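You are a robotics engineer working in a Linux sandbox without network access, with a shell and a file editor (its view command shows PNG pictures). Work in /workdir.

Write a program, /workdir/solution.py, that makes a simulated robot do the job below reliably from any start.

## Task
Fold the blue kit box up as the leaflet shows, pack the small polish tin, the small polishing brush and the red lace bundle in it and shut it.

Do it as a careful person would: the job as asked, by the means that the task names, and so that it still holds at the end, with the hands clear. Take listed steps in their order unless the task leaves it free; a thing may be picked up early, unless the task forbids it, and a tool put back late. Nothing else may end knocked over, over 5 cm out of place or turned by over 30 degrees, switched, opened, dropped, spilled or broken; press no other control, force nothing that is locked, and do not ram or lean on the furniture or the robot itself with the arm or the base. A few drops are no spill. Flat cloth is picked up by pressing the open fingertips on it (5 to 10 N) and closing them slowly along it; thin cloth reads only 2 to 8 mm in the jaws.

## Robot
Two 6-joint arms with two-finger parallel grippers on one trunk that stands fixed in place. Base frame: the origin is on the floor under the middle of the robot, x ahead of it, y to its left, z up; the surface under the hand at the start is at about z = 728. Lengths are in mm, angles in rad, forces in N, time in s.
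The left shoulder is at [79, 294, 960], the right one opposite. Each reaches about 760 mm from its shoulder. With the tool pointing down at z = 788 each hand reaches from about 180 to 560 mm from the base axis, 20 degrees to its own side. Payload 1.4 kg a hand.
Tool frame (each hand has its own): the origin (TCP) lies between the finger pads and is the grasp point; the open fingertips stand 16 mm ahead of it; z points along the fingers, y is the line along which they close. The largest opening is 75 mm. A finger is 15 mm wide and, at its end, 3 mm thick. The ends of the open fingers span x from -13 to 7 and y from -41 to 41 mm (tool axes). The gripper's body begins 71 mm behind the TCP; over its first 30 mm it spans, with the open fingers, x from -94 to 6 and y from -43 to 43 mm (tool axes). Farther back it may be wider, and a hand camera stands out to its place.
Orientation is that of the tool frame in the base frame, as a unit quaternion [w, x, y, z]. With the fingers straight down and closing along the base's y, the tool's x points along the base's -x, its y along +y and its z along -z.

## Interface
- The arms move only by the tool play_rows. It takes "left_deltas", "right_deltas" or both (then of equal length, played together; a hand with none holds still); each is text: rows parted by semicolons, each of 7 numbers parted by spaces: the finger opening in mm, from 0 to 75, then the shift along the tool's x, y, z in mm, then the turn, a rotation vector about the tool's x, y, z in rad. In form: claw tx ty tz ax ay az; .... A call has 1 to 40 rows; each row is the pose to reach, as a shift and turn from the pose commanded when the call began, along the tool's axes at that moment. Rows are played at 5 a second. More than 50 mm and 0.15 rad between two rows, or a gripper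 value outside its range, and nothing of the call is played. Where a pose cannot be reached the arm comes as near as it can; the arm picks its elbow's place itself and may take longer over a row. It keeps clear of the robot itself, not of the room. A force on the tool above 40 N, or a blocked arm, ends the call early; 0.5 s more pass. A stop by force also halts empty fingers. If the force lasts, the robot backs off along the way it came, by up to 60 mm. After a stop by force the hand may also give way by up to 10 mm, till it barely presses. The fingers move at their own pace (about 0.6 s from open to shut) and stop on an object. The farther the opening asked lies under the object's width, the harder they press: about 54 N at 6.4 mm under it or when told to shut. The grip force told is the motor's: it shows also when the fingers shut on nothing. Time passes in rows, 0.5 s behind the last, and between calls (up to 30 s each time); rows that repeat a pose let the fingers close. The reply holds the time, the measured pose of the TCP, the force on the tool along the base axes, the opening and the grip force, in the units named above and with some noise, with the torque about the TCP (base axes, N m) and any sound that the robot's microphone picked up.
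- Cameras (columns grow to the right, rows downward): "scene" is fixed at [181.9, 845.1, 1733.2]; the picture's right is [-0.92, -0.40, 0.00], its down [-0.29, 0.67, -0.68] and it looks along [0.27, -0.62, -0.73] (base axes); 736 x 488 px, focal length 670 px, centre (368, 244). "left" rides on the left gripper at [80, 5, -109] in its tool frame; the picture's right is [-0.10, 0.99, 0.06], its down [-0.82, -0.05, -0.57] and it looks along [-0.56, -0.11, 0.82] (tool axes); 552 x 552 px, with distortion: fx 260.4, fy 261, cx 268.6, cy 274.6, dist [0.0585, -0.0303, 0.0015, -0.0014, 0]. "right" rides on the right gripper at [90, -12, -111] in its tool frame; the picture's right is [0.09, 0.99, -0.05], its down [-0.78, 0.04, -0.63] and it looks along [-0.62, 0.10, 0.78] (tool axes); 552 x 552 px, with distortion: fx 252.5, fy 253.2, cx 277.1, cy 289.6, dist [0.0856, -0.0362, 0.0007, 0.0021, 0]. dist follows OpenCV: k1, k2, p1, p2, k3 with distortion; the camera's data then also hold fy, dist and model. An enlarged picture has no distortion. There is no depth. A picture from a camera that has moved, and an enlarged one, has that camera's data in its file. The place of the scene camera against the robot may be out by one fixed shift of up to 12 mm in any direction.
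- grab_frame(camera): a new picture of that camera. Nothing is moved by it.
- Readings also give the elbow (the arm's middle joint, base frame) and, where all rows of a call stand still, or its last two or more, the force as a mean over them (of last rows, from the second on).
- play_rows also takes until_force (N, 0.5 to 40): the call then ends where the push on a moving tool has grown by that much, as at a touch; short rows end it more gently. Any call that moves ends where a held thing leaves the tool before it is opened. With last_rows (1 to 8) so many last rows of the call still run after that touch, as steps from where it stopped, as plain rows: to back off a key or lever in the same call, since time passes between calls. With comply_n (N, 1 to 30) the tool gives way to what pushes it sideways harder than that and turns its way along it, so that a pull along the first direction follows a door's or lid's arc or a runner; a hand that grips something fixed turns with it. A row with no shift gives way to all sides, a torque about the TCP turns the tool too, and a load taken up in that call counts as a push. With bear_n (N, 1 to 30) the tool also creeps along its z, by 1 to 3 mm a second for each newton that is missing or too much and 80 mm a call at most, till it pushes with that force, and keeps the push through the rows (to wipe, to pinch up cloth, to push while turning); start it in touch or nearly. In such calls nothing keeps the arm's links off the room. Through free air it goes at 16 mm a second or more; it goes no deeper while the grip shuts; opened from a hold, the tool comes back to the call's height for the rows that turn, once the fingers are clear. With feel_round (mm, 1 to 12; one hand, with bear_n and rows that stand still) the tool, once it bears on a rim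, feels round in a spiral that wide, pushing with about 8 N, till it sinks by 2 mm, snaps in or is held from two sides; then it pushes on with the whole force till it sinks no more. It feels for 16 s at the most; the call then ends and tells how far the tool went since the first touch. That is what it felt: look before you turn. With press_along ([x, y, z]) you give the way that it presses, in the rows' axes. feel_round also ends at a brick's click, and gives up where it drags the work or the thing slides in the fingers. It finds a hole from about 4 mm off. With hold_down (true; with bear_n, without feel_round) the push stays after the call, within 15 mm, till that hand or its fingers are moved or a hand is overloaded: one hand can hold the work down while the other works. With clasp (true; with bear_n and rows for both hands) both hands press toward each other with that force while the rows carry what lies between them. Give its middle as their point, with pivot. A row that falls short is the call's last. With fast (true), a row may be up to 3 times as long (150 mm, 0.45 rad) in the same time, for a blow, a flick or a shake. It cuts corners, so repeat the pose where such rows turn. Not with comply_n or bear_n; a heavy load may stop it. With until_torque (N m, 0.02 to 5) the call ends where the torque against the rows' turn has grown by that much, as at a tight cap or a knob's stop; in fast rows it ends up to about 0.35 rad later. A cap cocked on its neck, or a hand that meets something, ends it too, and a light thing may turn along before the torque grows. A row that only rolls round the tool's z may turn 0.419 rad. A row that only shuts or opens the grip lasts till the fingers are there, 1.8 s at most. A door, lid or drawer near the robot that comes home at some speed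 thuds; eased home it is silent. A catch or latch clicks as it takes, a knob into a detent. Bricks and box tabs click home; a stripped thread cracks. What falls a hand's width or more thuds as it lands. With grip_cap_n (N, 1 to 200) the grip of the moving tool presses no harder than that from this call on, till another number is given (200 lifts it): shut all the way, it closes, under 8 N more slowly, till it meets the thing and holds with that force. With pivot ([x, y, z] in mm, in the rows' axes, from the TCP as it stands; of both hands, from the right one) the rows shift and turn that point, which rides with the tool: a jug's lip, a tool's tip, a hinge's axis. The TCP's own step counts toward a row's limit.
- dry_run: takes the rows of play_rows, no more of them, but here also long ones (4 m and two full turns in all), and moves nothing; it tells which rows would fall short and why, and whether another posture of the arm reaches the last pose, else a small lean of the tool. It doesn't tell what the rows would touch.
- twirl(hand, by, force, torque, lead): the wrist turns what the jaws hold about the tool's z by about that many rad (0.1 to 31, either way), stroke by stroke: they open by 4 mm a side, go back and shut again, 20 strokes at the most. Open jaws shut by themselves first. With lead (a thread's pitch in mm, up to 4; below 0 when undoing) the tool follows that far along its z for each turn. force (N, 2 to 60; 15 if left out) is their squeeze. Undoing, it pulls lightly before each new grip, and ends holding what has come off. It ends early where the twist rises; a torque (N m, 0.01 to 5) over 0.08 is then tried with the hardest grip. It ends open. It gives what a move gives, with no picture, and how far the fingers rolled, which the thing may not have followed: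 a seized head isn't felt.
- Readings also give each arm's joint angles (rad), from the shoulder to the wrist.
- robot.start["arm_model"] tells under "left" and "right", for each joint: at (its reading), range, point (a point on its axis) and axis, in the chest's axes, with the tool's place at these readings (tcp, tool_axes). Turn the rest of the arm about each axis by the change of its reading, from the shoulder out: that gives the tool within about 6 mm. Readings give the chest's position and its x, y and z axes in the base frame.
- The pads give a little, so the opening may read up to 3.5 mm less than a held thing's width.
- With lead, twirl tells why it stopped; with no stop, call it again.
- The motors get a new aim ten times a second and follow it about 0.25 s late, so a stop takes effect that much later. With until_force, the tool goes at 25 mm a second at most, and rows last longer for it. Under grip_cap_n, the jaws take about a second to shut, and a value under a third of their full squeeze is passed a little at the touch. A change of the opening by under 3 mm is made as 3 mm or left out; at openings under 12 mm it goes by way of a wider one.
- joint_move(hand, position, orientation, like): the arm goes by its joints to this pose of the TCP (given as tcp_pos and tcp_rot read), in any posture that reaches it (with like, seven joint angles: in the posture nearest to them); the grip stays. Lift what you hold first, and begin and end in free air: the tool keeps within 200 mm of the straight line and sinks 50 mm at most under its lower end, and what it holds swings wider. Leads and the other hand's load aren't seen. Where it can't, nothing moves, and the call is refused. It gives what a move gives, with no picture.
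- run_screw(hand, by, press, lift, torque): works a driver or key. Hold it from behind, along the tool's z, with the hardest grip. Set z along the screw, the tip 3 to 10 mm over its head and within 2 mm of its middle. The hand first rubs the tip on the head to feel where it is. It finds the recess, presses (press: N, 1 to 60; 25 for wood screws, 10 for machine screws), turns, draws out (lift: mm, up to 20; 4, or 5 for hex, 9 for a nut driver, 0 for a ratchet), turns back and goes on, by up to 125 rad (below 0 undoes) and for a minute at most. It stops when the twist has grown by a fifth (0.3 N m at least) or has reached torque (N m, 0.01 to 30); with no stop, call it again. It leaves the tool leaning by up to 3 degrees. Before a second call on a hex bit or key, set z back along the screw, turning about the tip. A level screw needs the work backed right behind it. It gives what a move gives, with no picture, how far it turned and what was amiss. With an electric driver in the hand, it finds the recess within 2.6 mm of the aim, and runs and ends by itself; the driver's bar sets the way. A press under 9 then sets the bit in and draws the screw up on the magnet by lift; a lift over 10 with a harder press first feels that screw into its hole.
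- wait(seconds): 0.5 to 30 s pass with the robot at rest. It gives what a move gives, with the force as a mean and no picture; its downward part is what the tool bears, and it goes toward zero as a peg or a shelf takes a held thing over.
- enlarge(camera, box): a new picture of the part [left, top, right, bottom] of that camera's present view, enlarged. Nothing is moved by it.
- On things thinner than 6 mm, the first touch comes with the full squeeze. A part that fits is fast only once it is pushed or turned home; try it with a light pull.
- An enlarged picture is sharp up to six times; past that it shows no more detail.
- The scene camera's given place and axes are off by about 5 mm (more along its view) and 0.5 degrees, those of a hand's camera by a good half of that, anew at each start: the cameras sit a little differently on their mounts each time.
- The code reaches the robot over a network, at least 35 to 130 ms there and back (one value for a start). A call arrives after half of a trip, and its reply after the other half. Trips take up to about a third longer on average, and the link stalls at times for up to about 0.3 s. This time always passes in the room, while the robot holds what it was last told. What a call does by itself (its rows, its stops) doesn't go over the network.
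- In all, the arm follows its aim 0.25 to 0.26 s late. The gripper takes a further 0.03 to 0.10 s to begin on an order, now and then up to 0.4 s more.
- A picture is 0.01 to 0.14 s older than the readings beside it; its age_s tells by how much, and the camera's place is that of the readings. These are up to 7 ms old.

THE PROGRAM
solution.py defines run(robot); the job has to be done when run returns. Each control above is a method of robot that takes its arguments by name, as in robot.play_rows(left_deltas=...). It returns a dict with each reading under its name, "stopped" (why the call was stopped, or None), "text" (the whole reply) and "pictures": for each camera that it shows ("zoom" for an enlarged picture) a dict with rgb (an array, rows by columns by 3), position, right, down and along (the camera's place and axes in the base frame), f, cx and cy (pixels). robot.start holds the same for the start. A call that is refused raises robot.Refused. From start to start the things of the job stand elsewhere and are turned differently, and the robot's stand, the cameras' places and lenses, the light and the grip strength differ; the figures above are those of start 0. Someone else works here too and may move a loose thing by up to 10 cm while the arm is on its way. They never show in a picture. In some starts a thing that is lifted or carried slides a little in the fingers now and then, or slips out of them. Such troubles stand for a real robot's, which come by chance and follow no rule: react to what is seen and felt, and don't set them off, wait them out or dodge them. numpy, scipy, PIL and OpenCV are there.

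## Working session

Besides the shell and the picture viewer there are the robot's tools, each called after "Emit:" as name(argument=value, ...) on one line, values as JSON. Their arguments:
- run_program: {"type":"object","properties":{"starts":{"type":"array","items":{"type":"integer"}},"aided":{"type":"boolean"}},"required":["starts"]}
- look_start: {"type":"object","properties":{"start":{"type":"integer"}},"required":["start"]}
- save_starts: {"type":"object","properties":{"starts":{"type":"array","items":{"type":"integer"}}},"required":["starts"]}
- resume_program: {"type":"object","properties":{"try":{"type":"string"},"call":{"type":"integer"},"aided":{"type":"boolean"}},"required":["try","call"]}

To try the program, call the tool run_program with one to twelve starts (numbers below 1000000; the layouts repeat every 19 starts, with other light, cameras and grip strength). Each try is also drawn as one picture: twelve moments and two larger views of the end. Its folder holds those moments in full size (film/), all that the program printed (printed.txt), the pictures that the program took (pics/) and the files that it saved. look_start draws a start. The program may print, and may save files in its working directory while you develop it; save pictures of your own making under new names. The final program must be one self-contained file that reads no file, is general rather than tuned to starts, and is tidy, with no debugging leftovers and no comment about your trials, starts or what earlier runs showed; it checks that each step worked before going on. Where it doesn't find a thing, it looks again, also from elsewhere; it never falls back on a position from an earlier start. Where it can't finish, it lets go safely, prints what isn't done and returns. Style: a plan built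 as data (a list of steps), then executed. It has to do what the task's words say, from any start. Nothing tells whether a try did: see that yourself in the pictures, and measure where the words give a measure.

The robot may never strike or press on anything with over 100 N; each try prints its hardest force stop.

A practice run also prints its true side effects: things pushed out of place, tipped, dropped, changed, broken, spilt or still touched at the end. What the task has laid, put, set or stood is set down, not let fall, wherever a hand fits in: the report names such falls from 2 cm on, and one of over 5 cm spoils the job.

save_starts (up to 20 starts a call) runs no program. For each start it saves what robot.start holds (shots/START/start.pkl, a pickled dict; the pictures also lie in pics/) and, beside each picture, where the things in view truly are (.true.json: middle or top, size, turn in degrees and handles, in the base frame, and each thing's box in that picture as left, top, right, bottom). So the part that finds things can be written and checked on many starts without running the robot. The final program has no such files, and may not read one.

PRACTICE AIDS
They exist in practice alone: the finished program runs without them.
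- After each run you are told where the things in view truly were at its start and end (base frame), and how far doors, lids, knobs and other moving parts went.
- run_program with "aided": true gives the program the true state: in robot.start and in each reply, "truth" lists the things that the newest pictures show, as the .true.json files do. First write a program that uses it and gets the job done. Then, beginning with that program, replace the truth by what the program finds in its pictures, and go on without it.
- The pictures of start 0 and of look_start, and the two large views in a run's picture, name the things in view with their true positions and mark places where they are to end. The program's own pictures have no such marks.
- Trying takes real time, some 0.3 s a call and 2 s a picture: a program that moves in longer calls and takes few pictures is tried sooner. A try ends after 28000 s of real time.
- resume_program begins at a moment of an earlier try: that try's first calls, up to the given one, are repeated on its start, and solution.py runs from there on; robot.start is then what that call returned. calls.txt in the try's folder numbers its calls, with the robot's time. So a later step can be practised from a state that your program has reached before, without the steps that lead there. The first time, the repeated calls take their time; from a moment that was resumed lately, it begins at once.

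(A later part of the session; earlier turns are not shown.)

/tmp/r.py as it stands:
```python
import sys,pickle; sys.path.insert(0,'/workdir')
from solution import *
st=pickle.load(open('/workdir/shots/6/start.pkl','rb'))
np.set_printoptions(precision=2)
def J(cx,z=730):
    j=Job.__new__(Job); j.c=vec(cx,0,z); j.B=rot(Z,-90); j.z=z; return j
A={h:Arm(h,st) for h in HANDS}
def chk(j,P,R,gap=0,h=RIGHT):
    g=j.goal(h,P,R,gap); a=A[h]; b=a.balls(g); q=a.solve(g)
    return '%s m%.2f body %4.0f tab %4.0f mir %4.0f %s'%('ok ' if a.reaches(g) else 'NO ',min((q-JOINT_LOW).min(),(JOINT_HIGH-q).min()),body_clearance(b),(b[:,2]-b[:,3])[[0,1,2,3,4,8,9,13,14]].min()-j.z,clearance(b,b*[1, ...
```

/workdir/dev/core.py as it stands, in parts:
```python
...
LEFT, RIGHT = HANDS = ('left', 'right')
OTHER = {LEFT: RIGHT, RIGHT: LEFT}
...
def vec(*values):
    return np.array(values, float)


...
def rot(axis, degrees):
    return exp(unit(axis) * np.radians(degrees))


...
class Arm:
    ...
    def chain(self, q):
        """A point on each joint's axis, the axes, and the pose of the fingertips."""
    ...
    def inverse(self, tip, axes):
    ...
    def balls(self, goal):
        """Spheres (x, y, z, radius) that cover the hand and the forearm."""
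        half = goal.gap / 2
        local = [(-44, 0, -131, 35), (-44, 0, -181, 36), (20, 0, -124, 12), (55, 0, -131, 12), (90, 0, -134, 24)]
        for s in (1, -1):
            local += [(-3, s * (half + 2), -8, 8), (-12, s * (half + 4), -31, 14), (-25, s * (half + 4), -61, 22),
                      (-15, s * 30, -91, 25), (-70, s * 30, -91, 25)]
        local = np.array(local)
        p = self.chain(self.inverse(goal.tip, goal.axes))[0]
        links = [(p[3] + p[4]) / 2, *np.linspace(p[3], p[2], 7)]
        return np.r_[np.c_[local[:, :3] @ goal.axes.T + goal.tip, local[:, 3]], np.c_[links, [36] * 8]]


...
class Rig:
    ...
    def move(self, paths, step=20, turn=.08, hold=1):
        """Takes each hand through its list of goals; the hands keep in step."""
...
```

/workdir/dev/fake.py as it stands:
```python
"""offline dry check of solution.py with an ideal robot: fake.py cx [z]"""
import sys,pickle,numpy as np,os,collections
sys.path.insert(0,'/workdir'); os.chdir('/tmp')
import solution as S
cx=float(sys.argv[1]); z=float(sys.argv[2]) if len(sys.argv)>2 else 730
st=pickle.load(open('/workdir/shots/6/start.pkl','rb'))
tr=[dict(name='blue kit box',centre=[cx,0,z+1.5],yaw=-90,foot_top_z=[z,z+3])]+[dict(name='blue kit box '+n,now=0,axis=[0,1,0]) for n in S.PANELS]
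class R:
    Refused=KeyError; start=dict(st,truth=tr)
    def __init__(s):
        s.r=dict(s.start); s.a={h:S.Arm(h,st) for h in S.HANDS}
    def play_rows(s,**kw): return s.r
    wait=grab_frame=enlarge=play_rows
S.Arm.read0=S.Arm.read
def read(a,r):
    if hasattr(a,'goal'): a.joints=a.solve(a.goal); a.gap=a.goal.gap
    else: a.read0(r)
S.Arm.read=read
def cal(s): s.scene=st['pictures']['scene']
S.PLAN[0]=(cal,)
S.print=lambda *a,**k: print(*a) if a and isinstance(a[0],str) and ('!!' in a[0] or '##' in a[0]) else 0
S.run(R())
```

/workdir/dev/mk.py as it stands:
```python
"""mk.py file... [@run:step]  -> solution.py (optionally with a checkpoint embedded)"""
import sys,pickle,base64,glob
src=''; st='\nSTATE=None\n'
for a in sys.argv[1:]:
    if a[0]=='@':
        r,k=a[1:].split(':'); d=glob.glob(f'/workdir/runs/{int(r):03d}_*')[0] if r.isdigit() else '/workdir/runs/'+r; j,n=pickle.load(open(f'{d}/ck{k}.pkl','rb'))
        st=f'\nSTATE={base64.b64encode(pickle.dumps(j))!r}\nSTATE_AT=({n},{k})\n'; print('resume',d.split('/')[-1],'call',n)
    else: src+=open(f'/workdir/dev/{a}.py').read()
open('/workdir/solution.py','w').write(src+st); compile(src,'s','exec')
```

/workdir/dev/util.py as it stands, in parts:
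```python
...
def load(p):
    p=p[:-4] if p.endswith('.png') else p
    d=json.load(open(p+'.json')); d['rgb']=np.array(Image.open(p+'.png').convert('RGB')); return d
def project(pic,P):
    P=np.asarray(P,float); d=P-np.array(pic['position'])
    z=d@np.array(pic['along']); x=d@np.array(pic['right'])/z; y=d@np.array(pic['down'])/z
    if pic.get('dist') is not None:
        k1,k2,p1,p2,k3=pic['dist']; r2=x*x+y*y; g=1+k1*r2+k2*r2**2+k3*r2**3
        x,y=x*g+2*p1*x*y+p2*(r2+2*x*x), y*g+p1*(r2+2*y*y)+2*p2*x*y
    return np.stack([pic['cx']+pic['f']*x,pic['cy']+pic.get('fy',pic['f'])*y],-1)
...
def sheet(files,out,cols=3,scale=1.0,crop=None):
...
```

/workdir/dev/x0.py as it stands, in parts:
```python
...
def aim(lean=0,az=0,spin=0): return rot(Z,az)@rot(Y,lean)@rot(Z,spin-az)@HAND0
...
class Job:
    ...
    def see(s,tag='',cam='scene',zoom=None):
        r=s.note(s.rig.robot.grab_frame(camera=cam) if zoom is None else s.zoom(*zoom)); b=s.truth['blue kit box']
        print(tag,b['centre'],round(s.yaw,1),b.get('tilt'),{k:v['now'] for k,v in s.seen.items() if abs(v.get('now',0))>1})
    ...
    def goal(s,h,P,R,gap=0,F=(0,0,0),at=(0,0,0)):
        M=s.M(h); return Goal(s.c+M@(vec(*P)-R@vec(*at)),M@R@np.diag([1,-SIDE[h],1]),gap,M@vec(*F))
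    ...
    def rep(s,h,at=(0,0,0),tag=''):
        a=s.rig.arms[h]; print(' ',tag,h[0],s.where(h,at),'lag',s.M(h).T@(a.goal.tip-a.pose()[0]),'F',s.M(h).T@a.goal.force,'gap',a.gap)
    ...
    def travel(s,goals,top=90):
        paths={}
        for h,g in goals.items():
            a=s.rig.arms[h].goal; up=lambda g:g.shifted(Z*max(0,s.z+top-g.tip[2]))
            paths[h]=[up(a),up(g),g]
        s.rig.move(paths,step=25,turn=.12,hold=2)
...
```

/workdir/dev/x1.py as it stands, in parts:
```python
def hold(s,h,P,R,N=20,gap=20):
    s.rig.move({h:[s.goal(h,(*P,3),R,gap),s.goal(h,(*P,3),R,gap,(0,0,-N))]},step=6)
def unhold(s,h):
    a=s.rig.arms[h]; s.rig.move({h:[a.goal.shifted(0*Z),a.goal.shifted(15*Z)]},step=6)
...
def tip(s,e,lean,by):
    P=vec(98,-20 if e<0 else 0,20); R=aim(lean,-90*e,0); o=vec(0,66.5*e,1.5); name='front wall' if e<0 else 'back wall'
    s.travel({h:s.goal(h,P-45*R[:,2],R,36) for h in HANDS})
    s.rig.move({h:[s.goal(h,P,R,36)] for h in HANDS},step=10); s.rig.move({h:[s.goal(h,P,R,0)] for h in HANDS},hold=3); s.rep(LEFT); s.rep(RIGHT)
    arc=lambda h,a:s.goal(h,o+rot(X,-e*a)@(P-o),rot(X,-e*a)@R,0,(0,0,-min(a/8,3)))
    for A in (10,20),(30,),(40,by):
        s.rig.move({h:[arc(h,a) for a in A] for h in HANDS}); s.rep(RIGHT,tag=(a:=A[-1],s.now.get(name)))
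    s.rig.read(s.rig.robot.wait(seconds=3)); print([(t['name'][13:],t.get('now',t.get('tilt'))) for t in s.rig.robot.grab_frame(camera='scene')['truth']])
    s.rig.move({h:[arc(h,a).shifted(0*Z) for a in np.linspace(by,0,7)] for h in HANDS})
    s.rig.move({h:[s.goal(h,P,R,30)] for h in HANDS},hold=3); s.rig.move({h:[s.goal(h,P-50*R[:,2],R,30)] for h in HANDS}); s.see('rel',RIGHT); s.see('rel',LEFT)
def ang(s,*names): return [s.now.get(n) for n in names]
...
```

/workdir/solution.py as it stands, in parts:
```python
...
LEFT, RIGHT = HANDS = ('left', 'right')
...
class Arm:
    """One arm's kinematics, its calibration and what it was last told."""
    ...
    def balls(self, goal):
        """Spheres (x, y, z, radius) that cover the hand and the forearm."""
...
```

```bash
cd /workdir/dev; python3 - <<'E'
s=open('x1.py').read()
b=s.index('PLAN=')
s=s[:b]+'''LD=('back wall','lid','right lid wing','left lid wing','lid flap')
def lidgoal(s,h,beta,lid,P,R,gap=0,F=(0,0,0),at=(0,0,0),Fw=(0,0,0)):
    H=vec(0,66.5,1.5)+45*rot(X,beta)@Y; L=rot(X,beta+lid-90)
    return s.goal(h,H+L@vec(*P),L@R,gap,L@vec(*F)+Fw,at)
def back(s,h):
    o=OTHER[h]; RH=aim(22,0,70); P=(35,-20); gap=40; at=(0,-20,0); r=108; x=110
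    R=lambda a:rot(Z,np.interp(a,(20,80),(-20,0)))@aim(55,0,np.interp(a,(20,90),(10,90)))
    arc=lambda a,x,F=0:s.goal(h,vec(x,66.5,1.5)+rot(X,a)@vec(0,r,-1.5),R(a),gap,F*rot(X,a)@Z,at)
    s.travel({o:s.goal(o,(*P,20),RH,0),h:arc(10,150)},90)
    hold(s,o,P,RH,28,0); s.rig.move({h:[arc(10,x)]},step=10)
    for A in (22,35),(50,65),(80,92):
        s.rig.move({h:[arc(a,x,2.5) for a in A]}); s.rep(h,at,ang(s,*LD))
    s.rig.read(s.rig.robot.wait(seconds=2))
    s.rig.move({h:[lidgoal(s,h,90,0,(x,0,63),R(90),0,(0,-1,0))]},hold=4); s.rep(h,tag=ang(s,*LD))
    unhold(s,o); s.rig.move({o:[s.goal(o,(70,-20,80),RH,gap),s.goal(o,(160,0,110),R(90),gap),lidgoal(s,o,90,0,(160,0,80),R(90),gap),lidgoal(s,o,90,0,(x,0,63),R(90),gap)]})
    s.rig.move({o:[lidgoal(s,o,90,0,(x,0,63),R(90),0)]},hold=4); s.rep(o,tag=ang(s,*LD))
    for b,l in (70,30),(60,50),(60,66):
        s.rig.move({k:[lidgoal(s,k,b,l,(x,0,63),R(90),0,Fw=(0,0,-4))] for k in HANDS}); s.rep(o,tag=ang(s,*LD))
    s.rig.read(s.rig.robot.wait(seconds=2))
    s.rig.move({k:[lidgoal(s,k,55,35,(x,0,63),R(90),0)] for k in HANDS}); s.rep(o,tag=ang(s,*LD)); s.see('',zoom=((0,60,60),110))
def wings(s):
    g=lambda h,w,gap=0,d=17.7:lidgoal(s,h,55,35,vec(92.3,0,63+(d-17.7)*.7)+d*rot(Z,-w)@X,rot(Z,-w)@aim(55,0,90),gap)
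    for W in (20,40),(60,80),(95,105):
        s.rig.move({h:[g(h,w) for w in W] for h in HANDS}); s.rep(RIGHT,tag=ang(s,*LD))
    s.rig.read(s.rig.robot.wait(seconds=2))
    s.rig.move({h:[g(h,w) for w in (80,60)] for h in HANDS}); s.rig.move({h:[g(h,60,20)] for h in HANDS},hold=3); s.rig.move({h:[g(h,60,20,55)] for h in HANDS}); s.rep(RIGHT,tag=ang(s,*LD))
    s.rig.move({h:[lidgoal(s,h,55,35,(135,-5,75),aim(65,0,90),45)] for h in HANDS},hold=3); s.see('',RIGHT); s.see('',zoom=((0,60,60),110))
def pinch(s):
    b,l=s.truth['back wall']['now'],s.truth['lid']['now']; R=aim(65,0,90)
    def g(h,w,F=4,d=29):
        P=vec(92.3,0,72)+rot(Z,-w)@vec(d,1.5,0); gap=45 if w<100 else 2-P[1]
        return lidgoal(s,h,b,l,P+[0,gap/2,0],R,gap,(-F*np.sin(np.radians(w)),0,0))
    for w in 50,70,90,105,120,135,148:
        s.rig.move({h:[g(h,w,min(4,(w-50)/10))] for h in HANDS},step=5,hold=2); s.rep(RIGHT,tag=(w,ang(s,*LD)))
    s.rig.move({h:[lidgoal(s,h,b,l,(52,-7,72),R,17)] for h in HANDS},step=5,hold=15); s.rep(RIGHT,tag=ang(s,*LD))
    s.rig.move({h:[lidgoal(s,h,b,l,(60,-18,72),R,60),lidgoal(s,h,b,l,(130,-18,90),R,60)] for h in HANDS},step=5,hold=3); s.see('',RIGHT); s.see('',zoom=((0,60,60),110))
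'''+s[b:].replace(']\n',',(tip,1,30,48),(back,RIGHT),(wings,),(pinch,)]\n')
open('x1.py','w').write(s)
E
python3 mk.py core flat x0 x1; for c in 395 425; do python3 fake.py $c|sed -n '/## 10/,$p'; done; python3 mk.py core flat x0 x1 @32:10
```

```text
## 10 tip 1 30 48
  !! arms -6
  !! left body 150 table 103 [-0.4, 1.4, 0.33, 1.7, -0.12, 0.39]
  !! right body 150 table 103 [0.4, 1.4, 0.33, 1.7, 0.12, -0.39]
  !! left body 56 table 67 [-0.4, 1.4, 0.33, 1.7, -0.12, 0.39]
  !! right body 56 table 67 [0.4, 1.4, 0.33, 1.7, 0.12, -0.39]
## 11 back right
## 12 wings
## 13 pinch
  !! left body 124 table -55 [-0.06, 1.89, 0.24, 2.58, -1.2, -1.57]
  !! right body 124 table -55 [0.06, 1.89, 0.24, 2.58, 1.2, 1.57]
  !! left body 125 table -53 [-0.08, 1.89, 0.24, 2.59, -1.21, -1.57]
  !! right body 125 table -53 [0.08, 1.89, 0.24, 2.59, 1.21, 1.57]
  !! left body 125 table -49 [-0.1, 1.88, 0.24, 2.59, -1.23, -1.57]
  !! right body 125 table -49 [0.1, 1.88, 0.24, 2.59, 1.23, 1.57]
  !! left body 125 table -45 [-0.11, 1.87, 0.24, 2.6, -1.24, -1.57]
  !! right body 125 table -45 [0.11, 1.87, 0.24, 2.6, 1.24, 1.57]
  !! left body 125 table -42 [-0.12, 1.87, 0.24, 2.6, -1.25, -1.57]
  !! right body 125 table -42 [0.12, 1.87, 0.24, 2.6, 1.25, 1.57]
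  !! left body 125 table -44 [-0.13, 1.88, 0.24, 2.6, -1.26, -1.57]
  !! right body 125 table -44 [0.13, 1.88, 0.24, 2.6, 1.26, 1.57]
  !! left body 124 table -46 [-0.14, 1.88, 0.24, 2.59, -1.27, -1.57]
  !! right body 124 table -46 [0.14, 1.88, 0.24, 2.59, 1.27, 1.57]
  !! left body 123 table -46 [-0.16, 1.88, 0.24, 2.59, -1.29, -1.57]
  !! right body 123 table -46 [0.16, 1.88, 0.24, 2.59, 1.29, 1.57]
  !! left body 124 table -43 [-0.04, 1.86, 0.24, 2.61, -1.17, -1.57]
  !! right body 124 table -43 [0.04, 1.86, 0.24, 2.61, 1.17, 1.57]
## 10 tip 1 30 48
  !! arms -6
  !! left body 162 table 103 [-0.38, 1.45, 0.24, 1.74, -0.12, 0.37]
  !! right body 162 table 103 [0.38, 1.45, 0.24, 1.74, 0.12, -0.37]
  !! left body 86 table 67 [-0.39, 1.44, 0.24, 1.69, -0.09, 0.38]
  !! right body 86 table 67 [0.39, 1.44, 0.24, 1.69, 0.09, -0.38]
## 11 back right
## 12 wings
## 13 pinch
  !! left body 126 table -55 [-0.06, 1.88, 0.24, 2.59, -1.2, -1.57]
  !! right body 126 table -55 [0.06, 1.88, 0.24, 2.59, 1.2, 1.57]
  !! left body 126 table -53 [-0.08, 1.87, 0.24, 2.6, -1.21, -1.57]
  !! right body 126 table -53 [0.08, 1.87, 0.24, 2.6, 1.21, 1.57]
  !! left body 126 table -49 [-0.09, 1.87, 0.24, 2.6, -1.22, -1.57]
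  !! right body 126 table -49 [0.09, 1.87, 0.24, 2.6, 1.22, 1.57]
  !! left body 127 table -45 [-0.1, 1.86, 0.24, 2.61, -1.24, -1.57]
  !! right body 127 table -45 [0.1, 1.86, 0.24, 2.61, 1.24, 1.57]
  !! left body 127 table -42 [-0.11, 1.86, 0.24, 2.61, -1.25, -1.57]
  !! right body 127 table -42 [0.11, 1.86, 0.24, 2.61, 1.25, 1.57]
  !! left body 126 table -44 [-0.12, 1.86, 0.24, 2.61, -1.26, -1.57]
  !! right body 126 table -44 [0.12, 1.86, 0.24, 2.61, 1.26, 1.57]
  !! left body 125 table -46 [-0.13, 1.87, 0.24, 2.6, -1.26, -1.57]
  !! right body 125 table -46 [0.13, 1.87, 0.24, 2.6, 1.26, 1.57]
  !! left body 125 table -46 [-0.15, 1.87, 0.24, 2.61, -1.29, -1.57]
  !! right body 125 table -46 [0.15, 1.87, 0.24, 2.61, 1.29, 1.57]
  !! left body 125 table -43 [-0.04, 1.85, 0.24, 2.62, -1.17, -1.57]
  !! right body 125 table -43 [0.04, 1.85, 0.24, 2.62, 1.17, 1.57]
resume 032_start6 call 179
```

```bash
cd /workdir/dev; sed -i 's/(tip,1,30,48)/(tip,1,37,46)/; s/P=vec(98,-20 if e<0 else 0,20)/P=vec(98,-20 if e<0 else -12,20)/' x1.py; sed -i "s/now=0,axis/now={'back wall':55,'lid':35}.get(n,0),axis/" fake.py; python3 mk.py core flat x0 x1; for c in 395 425; do python3 fake.py $c|sed -n '/## 10/,$p'; done; python3 mk.py core flat x0 x1 @32:10
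```

```text
## 10 tip 1 37 46
  !! arms -6
## 11 back right
## 12 wings
## 13 pinch
## 10 tip 1 37 46
  !! arms -6
## 11 back right
## 12 wings
## 13 pinch
resume 032_start6 call 179
```

Emit:
resume_program(try="032_start6", call=179, aided=true)

```text
start 6: the program crashed; ended at 423 s after 33 calls; force stops 0; side effects: kit box right dust is still touched; kit box left dust is still touched; picture: runs/033_start6/film.png
truly, at the start (base frame, mm): blue kit box middle [394.0, 36.0, 741.0], turned -90.0 degrees; small polish tin middle [453.0, 265.0, 749.0], turned 18.0 degrees; blue kit box inside top [396.0, 36.0, 742.0], turned -90.0 degrees; small polishing brush middle [353.0, 343.0, 750.0], turned 163.0 degrees; red lace bundle middle [319.0, -270.0, 748.0], turned -14.0 degrees; blue kit box right front ear middle [302.0, -83.0, 741.0], turned to -0.0 degrees (shut 90.0, open 0.0); blue kit box wall top middle [279.0, 37.0, 741.0], turned to -0.0 degrees (shut 90.0, open 0.0); blue kit box inner wall middle [254.0, 37.0, 741.0], turned to 0.0 degrees (shut 90.0, open 0.0); blue kit box front wall middle [305.0, 36.0, 741.0], turned to -0.0 degrees (shut 90.0, open 0.0); blue kit box left front ear middle [303.0, 155.0, 741.0], turned to -0.0 degrees (shut 90.0, open 0.0); blue kit box right side middle [393.0, -83.0, 741.0], turned to 0.0 degrees (shut 90.0, open 0.0); blue kit box left side middle [395.0, 155.0, 741.0], turned to 0.0 degrees (shut 90.0, open 0.0); blue kit box left back ear middle [484.0, 154.0, 741.0], turned to 0.0 degrees (shut 90.0, open 0.0); blue kit box right back ear middle [482.0, -84.0, 741.0], turned to 0.0 degrees (shut 90.0, open 0.0); blue kit box back wall middle [483.0, 35.0, 741.0], turned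 to -0.0 degrees (shut 90.0, open 0.0); blue kit box left lid wing middle [571.0, 143.0, 741.0], turned to 0.0 degrees (shut 90.0, open 0.0)
truly, at the end (base frame, mm): blue kit box middle [396.0, 42.0, 748.0], turned -91.0 degrees; small polish tin middle [453.0, 265.0, 749.0], turned 18.0 degrees; blue kit box inside top [398.0, 42.0, 750.0], turned -91.0 degrees; small polishing brush middle [353.0, 343.0, 750.0], turned 163.0 degrees; red lace bundle middle [319.0, -270.0, 748.0], turned -14.0 degrees; blue kit box right lid wing middle [471.0, -51.0, 851.0], turned to 99.5 degrees (shut 90.0, open 0.0); blue kit box left lid wing middle [473.0, 128.0, 856.0], turned to 98.7 degrees (shut 90.0, open 0.0); blue kit box left back ear middle [459.0, 112.0, 778.0], turned to 87.5 degrees (shut 90.0, open 0.0); blue kit box right back ear middle [457.0, -30.0, 774.0], turned to 89.7 degrees (shut 90.0, open 0.0); blue kit box lid middle [489.0, 38.0, 851.0], turned to 39.0 degrees (shut 90.0, open 0.0); blue kit box left side middle [395.0, 138.0, 774.0], turned to 89.2 degrees (shut 90.0, open 0.0); blue kit box right side middle [393.0, -55.0, 769.0], turned to 89.6 degrees (shut 90.0, open 0.0); blue kit box back wall middle [476.0, 41.0, 772.0], turned to 47.6 degrees (shut 90.0, open 0.0); blue kit box lid flap middle [490.0, 36.0, 930.0], turned to -7.7 degrees (shut 90.0, open 0.0); blue kit box right front ear middle [330.0, -26.0, 764.0], turned to 89.6 degrees (shut 90.0, open 0.0); blue kit box wall top middle [329.0, 42.0, 789.0], turned to 84.4 degrees (shut 90.0, open 0.0)
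truly, parts that move: blue kit box right front ear turns from 90 (shut) to 0 (open) degrees: -0 at the start, -0 to 89.6 on the way, 89.6 at the end; blue kit box wall top turns from 90 (shut) to 0 (open) degrees: -0 at the start, -0 to 97.5 on the way, 84.4 at the end; blue kit box inner wall turns from 90 (shut) to 0 (open) degrees: 0 at the start, 0 to 110.2 on the way, 94.7 at the end; blue kit box front wall turns from 90 (shut) to 0 (open) degrees: -0 at the start, -0 to 90 on the way, 89.4 at the end; blue kit box left front ear turns from 90 (shut) to 0 (open) degrees: -0 at the start, -0 to 89.6 on the way, 89.6 at the end; blue kit box right side turns from 90 (shut) to 0 (open) degrees: 0 at the start, 0 to 90.1 on the way, 89.6 at the end; blue kit box left side turns from 90 (shut) to 0 (open) degrees: 0 at the start, 0 to 90.2 on the way, 89.2 at the end; blue kit box left back ear turns from 90 (shut) to 0 (open) degrees: 0 at the start, 0 to 89 on the way, 87.5 at the end
 741.0] -91.1 0 {'right side': 89.7, 'left side': 89.3, 'wall top': 84.4, 'inner wall': 94.7, 'front wall': 89.4, 'right back ear': 89.7, 'left back ear': 86.9, 'back wall': 18.4}
## 11 back right
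  [38.6, 4.2, 3.6, 0.2, -0.0] r [111.  152.3  59.5] lag [-1.1  3.2  2.6] F [-0.  -1.4  2. ] gap 40.3
  [66.6, 6.6, 5.1, 0.2, -0.0] r [109.9 103.3  92.2] lag [0.1 9.9 5.9] F [-0.  -2.3  1.1] gap 40.3
  [82.8, 2.1, 11.5, 0.2, -5.4] r [114.5  69.3 101.4] lag [-4.1 -5.1  8.2] F [-0.  -2.5 -0.1] gap 40.6
  [77.5, 9.9, -2.5, 0.2, -8.2] r [120.1  61.4 100.7] lag [-10.1   5.1   8.8] F [ 0. -1.  0.] gap 2.2
  [76.4, 9.0, -0.5, 1.5, -7.8] l [108.5  65.2 108.6] lag [1.5 1.3 0.9] F [0. 0. 0.] gap 2.2
  [70.8, 25.2, -0.9, 1.7, -7.8] l [110.2  61.6  99.4] lag [-0.2  9.3  6.5] F [ 0.  0. -4.] gap 2.2
  [57.0, 49.9, -0.2, 1.3, -7.8] l [110.2  58.8  91.4] lag [-0.2  8.7  8.3] F [ 0.  0. -4.] gap 2.2
  [53.8, 69.7, 1.5, -0.6, -7.8] l [111.   41.5  82.1] lag [-1.  10.4  9.3] F [ 0.  0. -4.] gap 2.2
  [48.2, 38.2, 0.2, 0.1, -7.7] l [109.1  95.7 103.1] lag [ 0.9 -3.4 -1.8] F [0. 0. 0.] gap 2.2
 [395.0, 34.0, 749.0] -91.0 5 {'left back ear': 87.6, 'right back ear': 89.7, 'left side': 89.2, 'lid': 38.1, 'right side': 89.6, 'back wall': 48.2, 'lid flap': -7.7, 'right front ear': 89.6, 'wall top': 84.4}
## 12 wings
  [47.6, 39.2, 36.3, 42.2, -7.7] r [106.9  73.5  96.6] lag [-1.1  7.4  4.8] F [0. 0. 0.] gap 2.2
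  [47.6, 39.3, 76.2, 81.7, -7.7] r [88.3 69.8 99. ] lag [7.1 5.  2.4] F [0. 0. 0.] gap 2.2
Traceback (most recent call last):
  File "solution.py", line 433, in run
    print('##',k,f.__name__,*args); f(job,*args)
                                    ~^^^^^^^^^^^
  File "solution.py", line 540, in wings
    s.rig.move({h:[g(h,w) for w in W] for h in HANDS}); s.rep(RIGHT,tag=ang(s,*LD))
    ~~~~~~~~~~^^^^^^^^^^^^^^^^^^^^^^^^^^^^^^^^^^^^^^^^
  File "solution.py", line 235, in move
    self.play(orders)
    ~~~~~~~~~^^^^^^^^
  File "solution.py", line 428, in play
    pl(o)
    ~~^^^
  File "solution.py", line 259, in play
    raise Failed(f'a move was cut short ({reply["stopped"] or short[0]})')
<run_path>.Failed: a move was cut short (left hand out of reach, approached as far as the arm can: row 6 (row 6: the arm would meet the other arm; short by 2.0 mm and 0.052 rad))
```

```bash
cd /workdir/dev; head -12 ../runs/033_start6/printed.txt; python3 -c "
from util import *
import glob
f=sorted(glob.glob('/workdir/runs/033_start6/film/*.png')); print(f)
sheet(f[5:9],'/tmp/s.png',2,1)"
```

```text
## 10 tip 1 37 46
   l [ 97.7 -13.6  21.6] lag [ 0.3  1.6 -1.6] F [0. 0. 0.] gap 2.2
   r [ 96.7 -11.   20.4] lag [ 1.3 -1.  -0.4] F [0. 0. 0.] gap 2.2
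  (20, 17.9) r [97.1  3.8 43.7] lag [ 0.9 -4.7  2.1] F [ 0.   0.  -2.5] gap 2.2
  (30, 28.4) r [97.  12.6 54.7] lag [ 1.  -4.8  2. ] F [ 0.  0. -3.] gap 2.2
  (46, 44.3) r [97.2 29.1 68.9] lag [ 0.8 -3.8  2. ] F [ 0.  0. -3.] gap 2.2
[('', 44), ('tin', 0), ('inside', None), ('le', 0), ('right side', 90.1), ('left side', 90.2), ('left front ear', 89.6), ('right front ear', 89.6), ('right back ear', 89.7), ('left back ear', 86.9), ('inner wall', 94.7), ('wall top', 84.4), ('front wall', 89.4), ('back wall', 44.3), ('right lid wing', 0.0), ('left lid wing', 0.2)]
rel [394.0, 32.0, 741.0] -91.1 0 {'left front ear': 89.6, 'right side': 89.7, 'left side': 89.3, 'wall top': 84.4, 'inner wall': 94.7, 'front wall': 89.4, 'right back ear': 89.7, 'left back ear': 86.9, 'back wall': 18.4}
rel [394.0, 32.0, 741.0] -91.1 0 {'right side': 89.7, 'left side': 89.3, 'wall top': 84.4, 'inner wall': 94.7, 'front wall': 89.4, 'right back ear': 89.7, 'left back ear': 86.9, 'back wall': 18.4}
## 11 back right
  [38.6, 4.2, 3.6, 0.2, -0.0] r [111.  152.3  59.5] lag [-1.1  3.2  2.6] F [-0.  -1.4  2. ] gap 40.3
  [66.6, 6.6, 5.1, 0.2, -0.0] r [109.9 103.3  92.2] lag [0.1 9.9 5.9] F [-0.  -2.3  1.1] gap 40.3
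['/workdir/runs/033_start6/film/00_315s.png', '/workdir/runs/033_start6/film/01_332s.png', '/workdir/runs/033_start6/film/02_332s.png', '/workdir/runs/033_start6/film/03_352s.png', '/workdir/runs/033_start6/film/04_352s.png', '/workdir/runs/033_start6/film/05_364s.png', '/workdir/runs/033_start6/film/06_364s.png', '/workdir/runs/033_start6/film/07_384s.png', '/workdir/runs/033_start6/film/08_384s.png', '/workdir/runs/033_start6/film/09_405s.png', '/workdir/runs/033_start6/film/10_405s.png', '/workdir/runs/033_start6/film/11_423s.png']
```

View /workdir/runs/033_start6/film.png

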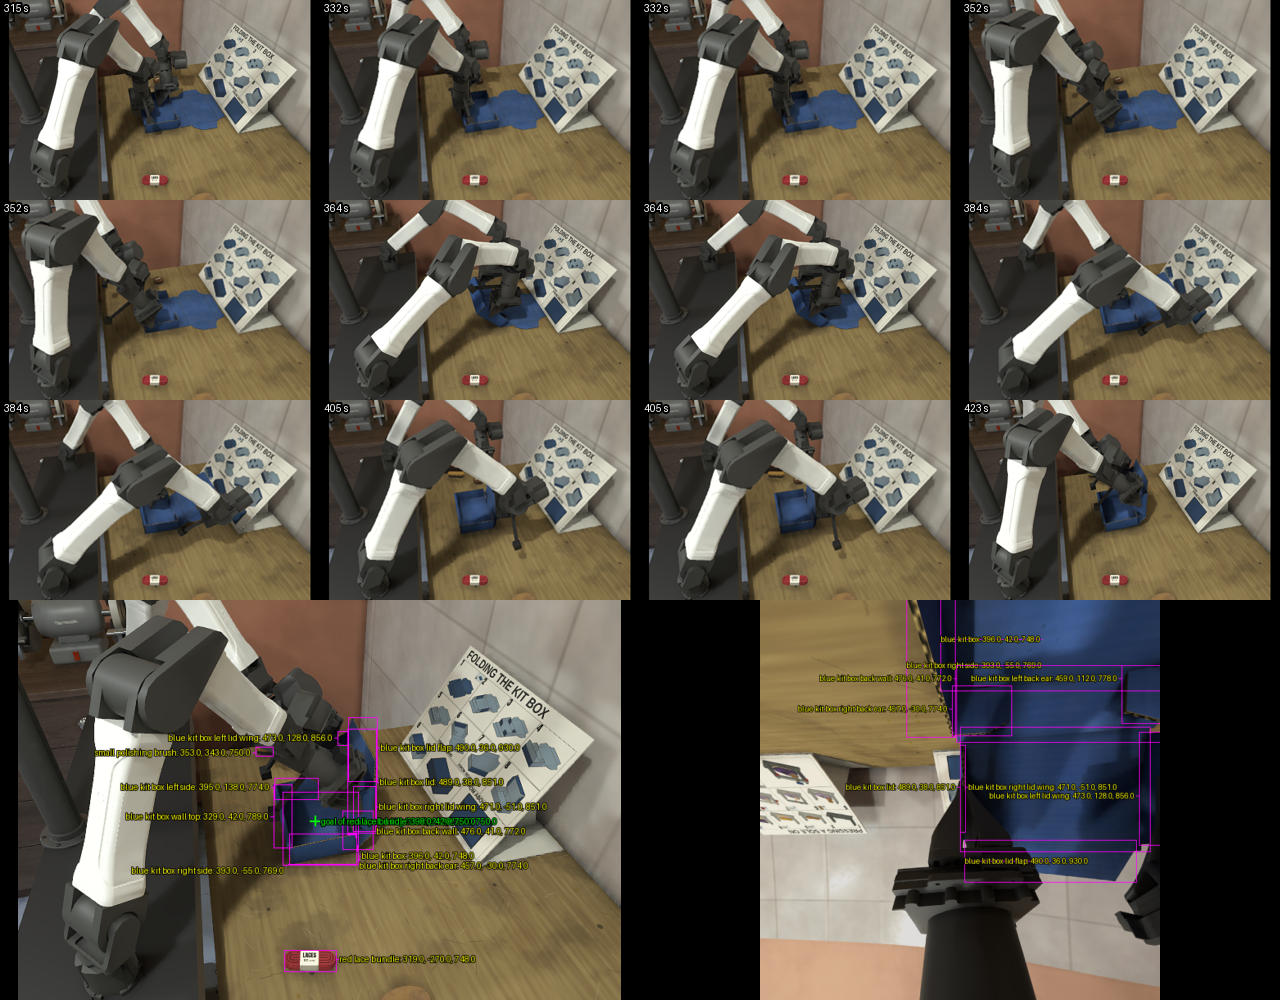

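```bash
cd /workdir/dev; cat > /tmp/o.py <<'E'
import sys,pickle; sys.path.insert(0,'/workdir'); sys.path.insert(0,'/workdir/dev')
from solution import *
from util import sheet
ims=[]
for n in (0,1,3,4,6,9):
    st=pickle.load(open(f'/workdir/shots/{n}/start.pkl','rb')); pic=st['pictures']['scene']; im=cv2.resize(pic['rgb'],None,fx=2,fy=2,interpolation=cv2.INTER_CUBIC); im=np.clip(255*(im/255.)**.7,0,255).astype(np.uint8)
    h=LEFT if pic['position'][1]>0 else RIGHT
    a=Arm(h,st); b=a.balls(a.goal); uv=project(pic,b[:,:3])*2; r=2*pic['f']*b[:,3]/((b[:,:3]-pic['position'])@pic['along'])
    for p,k in zip(uv,r): cv2.circle(im,(int(p[0]),int(p[1])),int(k),(0,255,0),1)
    c=uv[0].astype(int); x=np.clip(c[0]-230,0,1472-460); y=np.clip(c[1]-230,0,976-460); ims.append(im[y:y+460,x:x+460]); print(n,pic['position'])
sheet(ims,'/tmp/s.png',3)
E
python3 /tmp/o.py
```

```text
0 [ 181.9  845.1 1733.2]
1 [ 205.3  943.5 1565.5]
3 [ 211.5  616.8 1599.4]
4 [ 204.6 -654.4 1508.3]
6 [ 248.1 -674.  1405.4]
9 [ 211.9 -663.7 1439.1]
```

View /tmp/s.png

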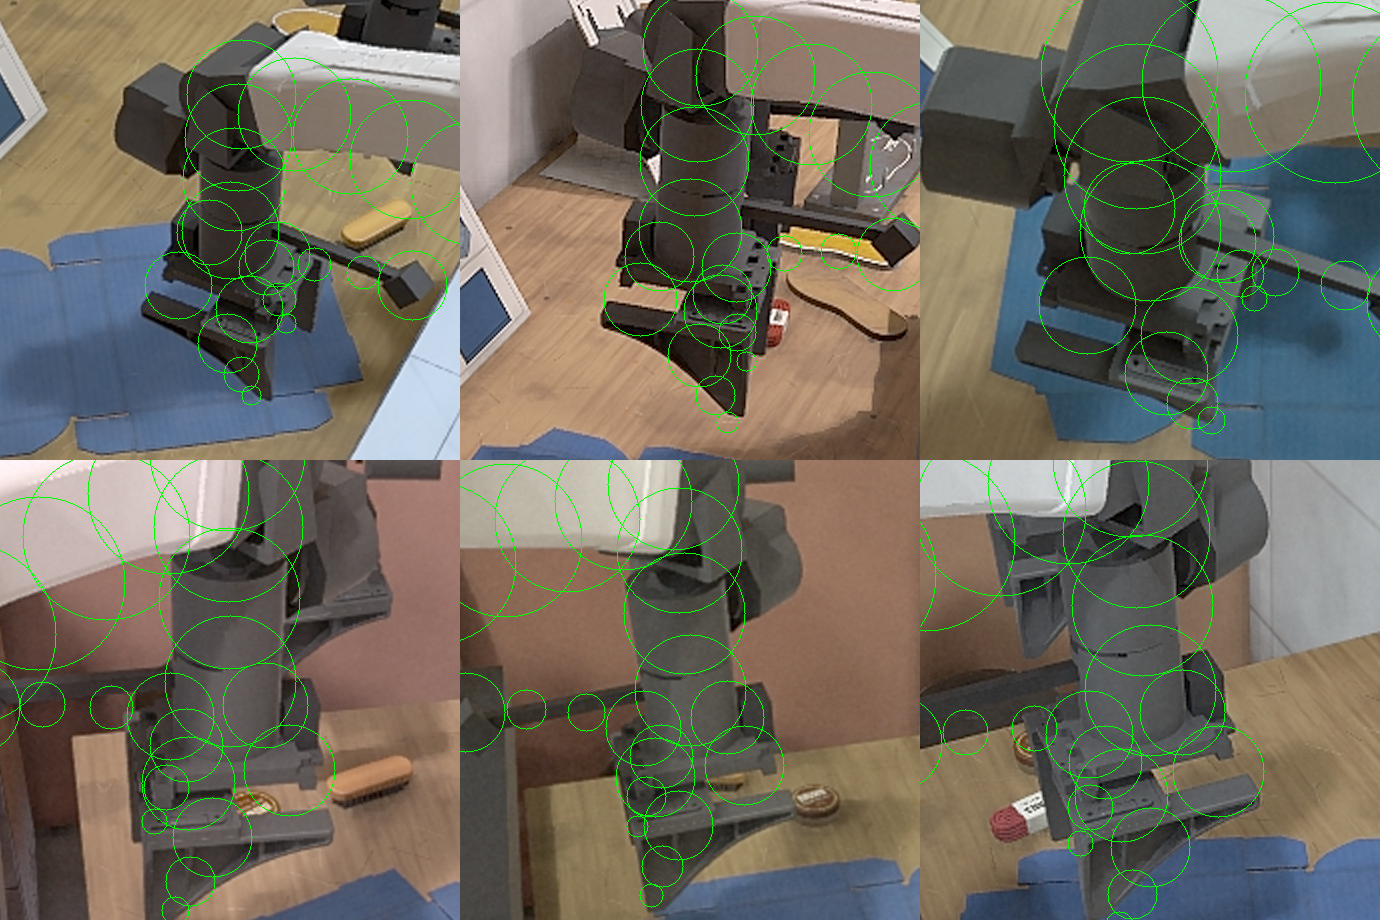

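```bash
cd /workdir/dev; python3 - <<'E'
s=open('core.py').read()
s=s.replace("""(-15, s * 30, -91, 25), (-70, s * 30, -91, 25)]""","""(-80, s * (half + 6), -76, 14), (-15, s * 30, -91, 25), (-70, s * 30, -91, 25)]""")
s=s.replace("""        p = self.chain(self.inverse(goal.tip, goal.axes))[0]
        links = [(p[3] + p[4]) / 2, *np.linspace(p[3], p[2], 7)]""","""        p, directions = self.chain(self.inverse(goal.tip, goal.axes))[:2]
        links = [p[4] + 60 * directions[4], (p[3] + p[4]) / 2, *np.linspace(p[3], p[2], 7)]""").replace("[36] * 8","[36] * 9")
open('core.py','w').write(s)
s=open('x0.py').read()
s=s.replace("[0,1,2,3,4,8,9,13,14]","[0,1,2,3,4,8,9,10,14,15,16]")
open('x0.py','w').write(s)
s=open('x1.py').read()
s=s.replace("RH=aim(22,0,70); P=(35,-20)","RH=aim(28,-40,70); P=(30,-22)").replace("(95,105)","(90,97)")
open('x1.py','w').write(s)
E
sed -i 's/\[0,1,2,3,4,8,9,13,14\]/[0,1,2,3,4,8,9,10,14,15,16]/' /tmp/r.py
python3 mk.py core flat x0 x1; for c in 395; do python3 fake.py $c; done; python3 mk.py core flat x0 x1 @33:11
```

```text
## 0 cal
## 1 lift_side right
## 2 side right
## 3 lift_side left
## 4 side left
## 5 ears right
## 6 ears left
## 7 tip -1 17 48
## 8 roll right
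  !! right body 4 table 86 
## 9 squeeze right
  !! arms -1
  !! arms -0
  !! arms -3
  !! arms -7
## 10 tip 1 37 46
  !! arms -6
## 11 back right
## 12 wings
## 13 pinch
resume 033_start6 call 192
```

Emit:
resume_program(try="033_start6", call=192, aided=true)

```text
start 6: the program ran to its end; ended at 457 s after 38 calls; force stops 0; side effects: none; picture: runs/034_start6/film.png
truly, at the start (base frame, mm): blue kit box middle [394.0, 36.0, 741.0], turned -90.0 degrees; small polish tin middle [453.0, 265.0, 749.0], turned 18.0 degrees; blue kit box inside top [396.0, 36.0, 742.0], turned -90.0 degrees; small polishing brush middle [353.0, 343.0, 750.0], turned 163.0 degrees; red lace bundle middle [319.0, -270.0, 748.0], turned -14.0 degrees; blue kit box right front ear middle [302.0, -83.0, 741.0], turned to -0.0 degrees (shut 90.0, open 0.0); blue kit box wall top middle [279.0, 37.0, 741.0], turned to -0.0 degrees (shut 90.0, open 0.0); blue kit box inner wall middle [254.0, 37.0, 741.0], turned to 0.0 degrees (shut 90.0, open 0.0); blue kit box front wall middle [305.0, 36.0, 741.0], turned to -0.0 degrees (shut 90.0, open 0.0); blue kit box left front ear middle [303.0, 155.0, 741.0], turned to -0.0 degrees (shut 90.0, open 0.0); blue kit box right side middle [393.0, -83.0, 741.0], turned to 0.0 degrees (shut 90.0, open 0.0); blue kit box left side middle [395.0, 155.0, 741.0], turned to 0.0 degrees (shut 90.0, open 0.0); blue kit box left back ear middle [484.0, 154.0, 741.0], turned to 0.0 degrees (shut 90.0, open 0.0); blue kit box right back ear middle [482.0, -84.0, 741.0], turned to 0.0 degrees (shut 90.0, open 0.0); blue kit box back wall middle [483.0, 35.0, 741.0], turned to -0.0 degrees (shut 90.0, open 0.0); blue kit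 box left lid wing middle [571.0, 143.0, 741.0], turned to 0.0 degrees (shut 90.0, open 0.0)
truly, at the end (base frame, mm): blue kit box middle [336.0, 37.0, 741.0], turned -89.0 degrees; small polish tin middle [453.0, 265.0, 749.0], turned 18.0 degrees; blue kit box inside top [338.0, 37.0, 742.0], turned -89.0 degrees; red lace bundle middle [319.0, -270.0, 748.0], turned -14.0 degrees; blue kit box left lid wing middle [424.0, 141.0, 839.0], turned to 53.8 degrees (shut 90.0, open 0.0); blue kit box right lid wing middle [429.0, -63.0, 839.0], turned to 51.5 degrees (shut 90.0, open 0.0); blue kit box left back ear middle [399.0, 110.0, 763.0], turned to 87.3 degrees (shut 90.0, open 0.0); blue kit box lid middle [440.0, 39.0, 835.0], turned to 37.7 degrees (shut 90.0, open 0.0); blue kit box lid flap middle [447.0, 39.0, 914.0], turned to -0.0 degrees (shut 90.0, open 0.0); blue kit box right back ear middle [401.0, -33.0, 763.0], turned to 90.2 degrees (shut 90.0, open 0.0); blue kit box left side middle [334.0, 134.0, 763.0], turned to 89.2 degrees (shut 90.0, open 0.0); blue kit box right side middle [338.0, -60.0, 763.0], turned to 89.6 degrees (shut 90.0, open 0.0); blue kit box back wall middle [418.0, 39.0, 757.0], turned to 46.8 degrees (shut 90.0, open 0.0); blue kit box right front ear middle [274.0, -32.0, 763.0], turned to 89.6 degrees (shut 90.0, open 0.0); blue kit box wall top middle [273.0, 36.0, 786.0], turned to 84.4 degrees (shut 90.0, open 0.0); blue kit box inner wall middle [277.0, 36.0, 764.0], turned to 94.7 degrees (shut 90.0, open 0.0)
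truly, parts that move: blue kit box right front ear turns from 90 (shut) to 0 (open) degrees: -0 at the start, -0 to 89.6 on the way, 89.6 at the end; blue kit box wall top turns from 90 (shut) to 0 (open) degrees: -0 at the start, -0 to 84.4 on the way, 84.4 at the end; blue kit box inner wall turns from 90 (shut) to 0 (open) degrees: 0 at the start, 0 to 94.7 on the way, 94.7 at the end; blue kit box front wall turns from 90 (shut) to 0 (open) degrees: -0 at the start, -0 to 89.4 on the way, 89.4 at the end; blue kit box left front ear turns from 90 (shut) to 0 (open) degrees: -0 at the start, -0 to 89.6 on the way, 89.6 at the end; blue kit box right side turns from 90 (shut) to 0 (open) degrees: 0 at the start, 0 to 90.1 on the way, 89.6 at the end; blue kit box left side turns from 90 (shut) to 0 (open) degrees: 0 at the start, 0 to 90.2 on the way, 89.2 at the end; blue kit box left back ear turns from 90 (shut) to 0 (open) degrees: 0 at the start, 0 to 90.1 on the way, 87.3 at the end
 37.4, -0.4, 0.2, -0.0] l [109.3  95.9 103. ] lag [ 0.7 -3.6 -1.6] F [0. 0. 0.] gap 2.2
 [394.0, 33.0, 744.0] -91.0 2 {'left back ear': 87.5, 'right back ear': 90.3, 'lid': 37.2, 'left side': 89.2, 'right side': 89.6, 'back wall': 51.1, 'right front ear': 89.6, 'wall top': 84.4}
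## 12 wings
  [47.7, 40.9, 37.4, 40.9, -0.0] r [107.2  74.8  97.1] lag [-1.3  6.2  4.2] F [0. 0. 0.] gap 2.2
  [49.0, 39.6, 77.8, 80.3, -0.0] r [91.4 71.1 98.9] lag [4.  3.7 2.5] F [0. 0. 0.] gap 2.2
  [49.3, 38.8, 94.0, 97.7, -0.0] r [ 85.4  70.3 100.7] lag [4.8 4.4 0.7] F [0. 0. 0.] gap 2.2
  [46.8, 37.7, 51.5, 53.9, -0.0] r [118.   43.6 128.5] lag [ 1.8  1.1 -1. ] F [0. 0. 0.] gap 20.2
 [385.0, 36.0, 741.0] -89.0 0 {'left lid wing': 53.9, 'right lid wing': 51.5, 'left back ear': 87.4, 'right back ear': 90.3, 'right side': 89.6, 'lid': 37.7, 'left side': 89.2, 'back wall': 46.8, 'right front ear': 89.6, 'wall top': 84.4}
 [385.0, 36.0, 741.0] -89.0 0 {'left lid wing': 53.9, 'right lid wing': 51.5, 'left back ear': 87.4, 'right back ear': 90.3, 'right side': 89.6, 'lid': 37.7, 'left side': 89.2, 'back wall': 46.8, 'right front ear': 89.6, 'wall top': 84.4}
## 13 pinch
  (50, [46.6, 37.7, 52.1, 53.8, -0.0]) r [113.4 105.4 105.8] lag [-1.3  0.1  0.1] F [0. 0. 0.] gap 45.1
  (70, [48.9, 39.2, 52.2, 54.3, -0.0]) r [100.7  98.6 103.6] lag [2.9 1.4 2.8] F [-1.9  0.   0. ] gap 45.1
  (90, [49.2, 39.1, 51.6, 53.9, -0.0]) r [ 94.5  94.2 102.7] lag [-0.7  3.6  3.9] F [-4.  0.  0.] gap 45.1
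  (105, [48.5, 38.4, 51.5, 53.8, -0.0]) r [ 75.2  87.7 106.1] lag [11.   3.4  1.2] F [-3.9  0.   0. ] gap 30.0
  (120, [48.1, 38.3, 51.5, 53.8, -0.0]) r [ 69.4  90.6 108.4] lag [ 9.7  1.7 -1.3] F [-3.5 -0.   0. ] gap 27.1
  (135, [47.3, 38.0, 51.5, 53.8, -0.0]) r [ 62.5  93.2 112.3] lag [10.3  1.3 -5.4] F [-2.8 -0.   0. ] gap 23.0
  (148, [46.8, 37.7, 51.5, 53.8, -0.0]) r [ 61.   95.1 113. ] lag [ 7.5  1.9 -6.4] F [-2.1  0.   0. ] gap 19.2
  [46.8, 37.7, 51.5, 53.8, -0.0] r [ 51.5  98.6 110.6] lag [ 0.5 -1.3 -3.9] F [0. 0. 0.] gap 16.1
 [336.0, 37.0, 741.0] -89.0 0 {'left lid wing': 53.8, 'right lid wing': 51.5, 'left back ear': 87.3, 'lid': 37.7, 'right back ear': 90.2, 'left side': 89.2, 'right side': 89.6, 'back wall': 46.8, 'right front ear': 89.6, 'wall top': 84.4}
 [336.0, 37.0, 741.0] -89.0 0 {'left lid wing': 53.8, 'right lid wing': 51.5, 'left back ear': 87.3, 'lid': 37.7, 'right back ear': 90.2, 'left side': 89.2, 'right side': 89.6, 'back wall': 46.8, 'right front ear': 89.6, 'wall top': 84.4}
```

```bash
cd /workdir/dev; head -10 ../runs/034_start6/printed.txt; python3 - <<'E'
s=open('x1.py').read()
a=s.index('def wings'); b=s.index('PLAN=')
s=s[:a]+'''def wings(s):
    g=lambda h,w,gap=0,d=17.7:lidgoal(s,h,50,38,vec(92.3,0,63+(d-17.7)*.7)+d*rot(Z,-w)@X,rot(Z,-w)@aim(55,0,90),gap)
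    for W in [(20,0),(40,0),(60,0),(80,0),(100,0),(115,0),(130,0)],[(110,20),(90,40),(75,60),(68,80),(63,100),(60,115),(60,130)]:
        s.rig.move({h:[g(h,w[h==LEFT]) for w in W] for h in HANDS},hold=12); s.rep(RIGHT,tag=ang(s,*LD)); s.rep(LEFT)
    s.rig.move({h:[g(h,w[h==LEFT]) for w in ((66,110),(72,90),(72,72))] for h in HANDS}); s.rep(RIGHT,tag=ang(s,*LD)); s.rep(LEFT); s.rig.move({h:[g(h,72,20)] for h in HANDS},hold=3); s.rig.move({h:[g(h,72,20,55)] for h in HANDS}); s.rep(RIGHT,tag=ang(s,*LD))
    s.rig.move({h:[lidgoal(s,h,50,38,(125,0,75),aim(65,0,90),50)] for h in HANDS},hold=3)
def pinch(s):
    b,l=50,38; R=aim(65,0,90)
    def g(h,w,F=4):
        d=np.interp(w,(90,130),(25,30)); P=vec(92.3,0,72)+rot(Z,-w)@vec(d,1.5,0); gap=50 if w<100 else 2-P[1]
        return lidgoal(s,h,b,l,P+[0,gap/2,0],R,gap,(-F*np.sin(np.radians(w)),0,0))
    for w in 70,90,105,120,135,148:
        s.rig.move({h:[g(h,w,min(3,(w-60)/15))] for h in HANDS},step=5,hold=2); s.rep(RIGHT,tag=(w,ang(s,*LD)))
    s.rig.move({h:[lidgoal(s,h,b,l,(52,-7,72),R,16)] for h in HANDS},step=5,hold=15); s.rep(RIGHT,tag=ang(s,*LD))
    s.rig.move({h:[lidgoal(s,h,b,l,(60,-18,72),R,60),lidgoal(s,h,b,l,(130,-18,90),R,60)] for h in HANDS},step=5,hold=3); s.see('',RIGHT); s.see('',zoom=((0,60,60),110))
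'''+s[b:]
open('x1.py','w').write(s)
E
python3 mk.py core flat x0 x1; for c in 375 425; do python3 fake.py $c|sed -n '/## 11/,$p'; done; python3 mk.py core flat x0 x1 @34:12
```

```text
## 11 back right
  [38.7, 4.3, 3.7, None, -0.0] r [110.3 152.   59.9] lag [-0.3  3.6  2.1] F [-0.  -1.4  2. ] gap 40.3
  [66.7, 6.6, 5.1, None, None] r [109.9 103.4  92.4] lag [0.1 9.8 5.7] F [-0.  -2.3  1.1] gap 40.3
  [90.6, 9.0, 4.9, None, None] r [111.4  57.2 101.5] lag [-1.3  7.   7.3] F [-0.  -2.5 -0.1] gap 40.3
  [83.4, 6.5, -1.1, None, None] r [114.2  65.5 105.8] lag [-4.2  1.   3.7] F [ 0. -1.  0.] gap 2.2
  [81.4, 6.8, -0.9, 1.1, -0.0] l [108.9  67.5 108.9] lag [ 1.1 -1.   0.6] F [0. 0. 0.] gap 2.2
  [71.3, 26.2, -0.6, 1.0, -0.0] l [110.1  65.4 102.8] lag [-0.1  5.5  3. ] F [ 0.  0. -4.] gap 2.2
  [56.2, 51.8, 0.5, 0.4, -0.0] l [110.5  62.8  94.7] lag [-0.5  4.7  4.9] F [ 0.  0. -4.] gap 2.2
  [53.8, 70.5, 1.9, -1.2, -0.0] l [111.1  44.3  83.8] lag [-1.1  7.7  7.6] F [ 0.  0. -4.] gap 2.2
  [51.1, 37.4, -0.4, 0.2, -0.0] l [109.3  95.9 103. ] lag [ 0.7 -3.6 -1.6] F [0. 0. 0.] gap 2.2
## 11 back right
  !! left body -14 table 75 
  !! right body -14 table 40 
## 12 wings
  !! arms -3
## 13 pinch
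## 11 back right
## 12 wings
## 13 pinch
resume 034_start6 call 209
```

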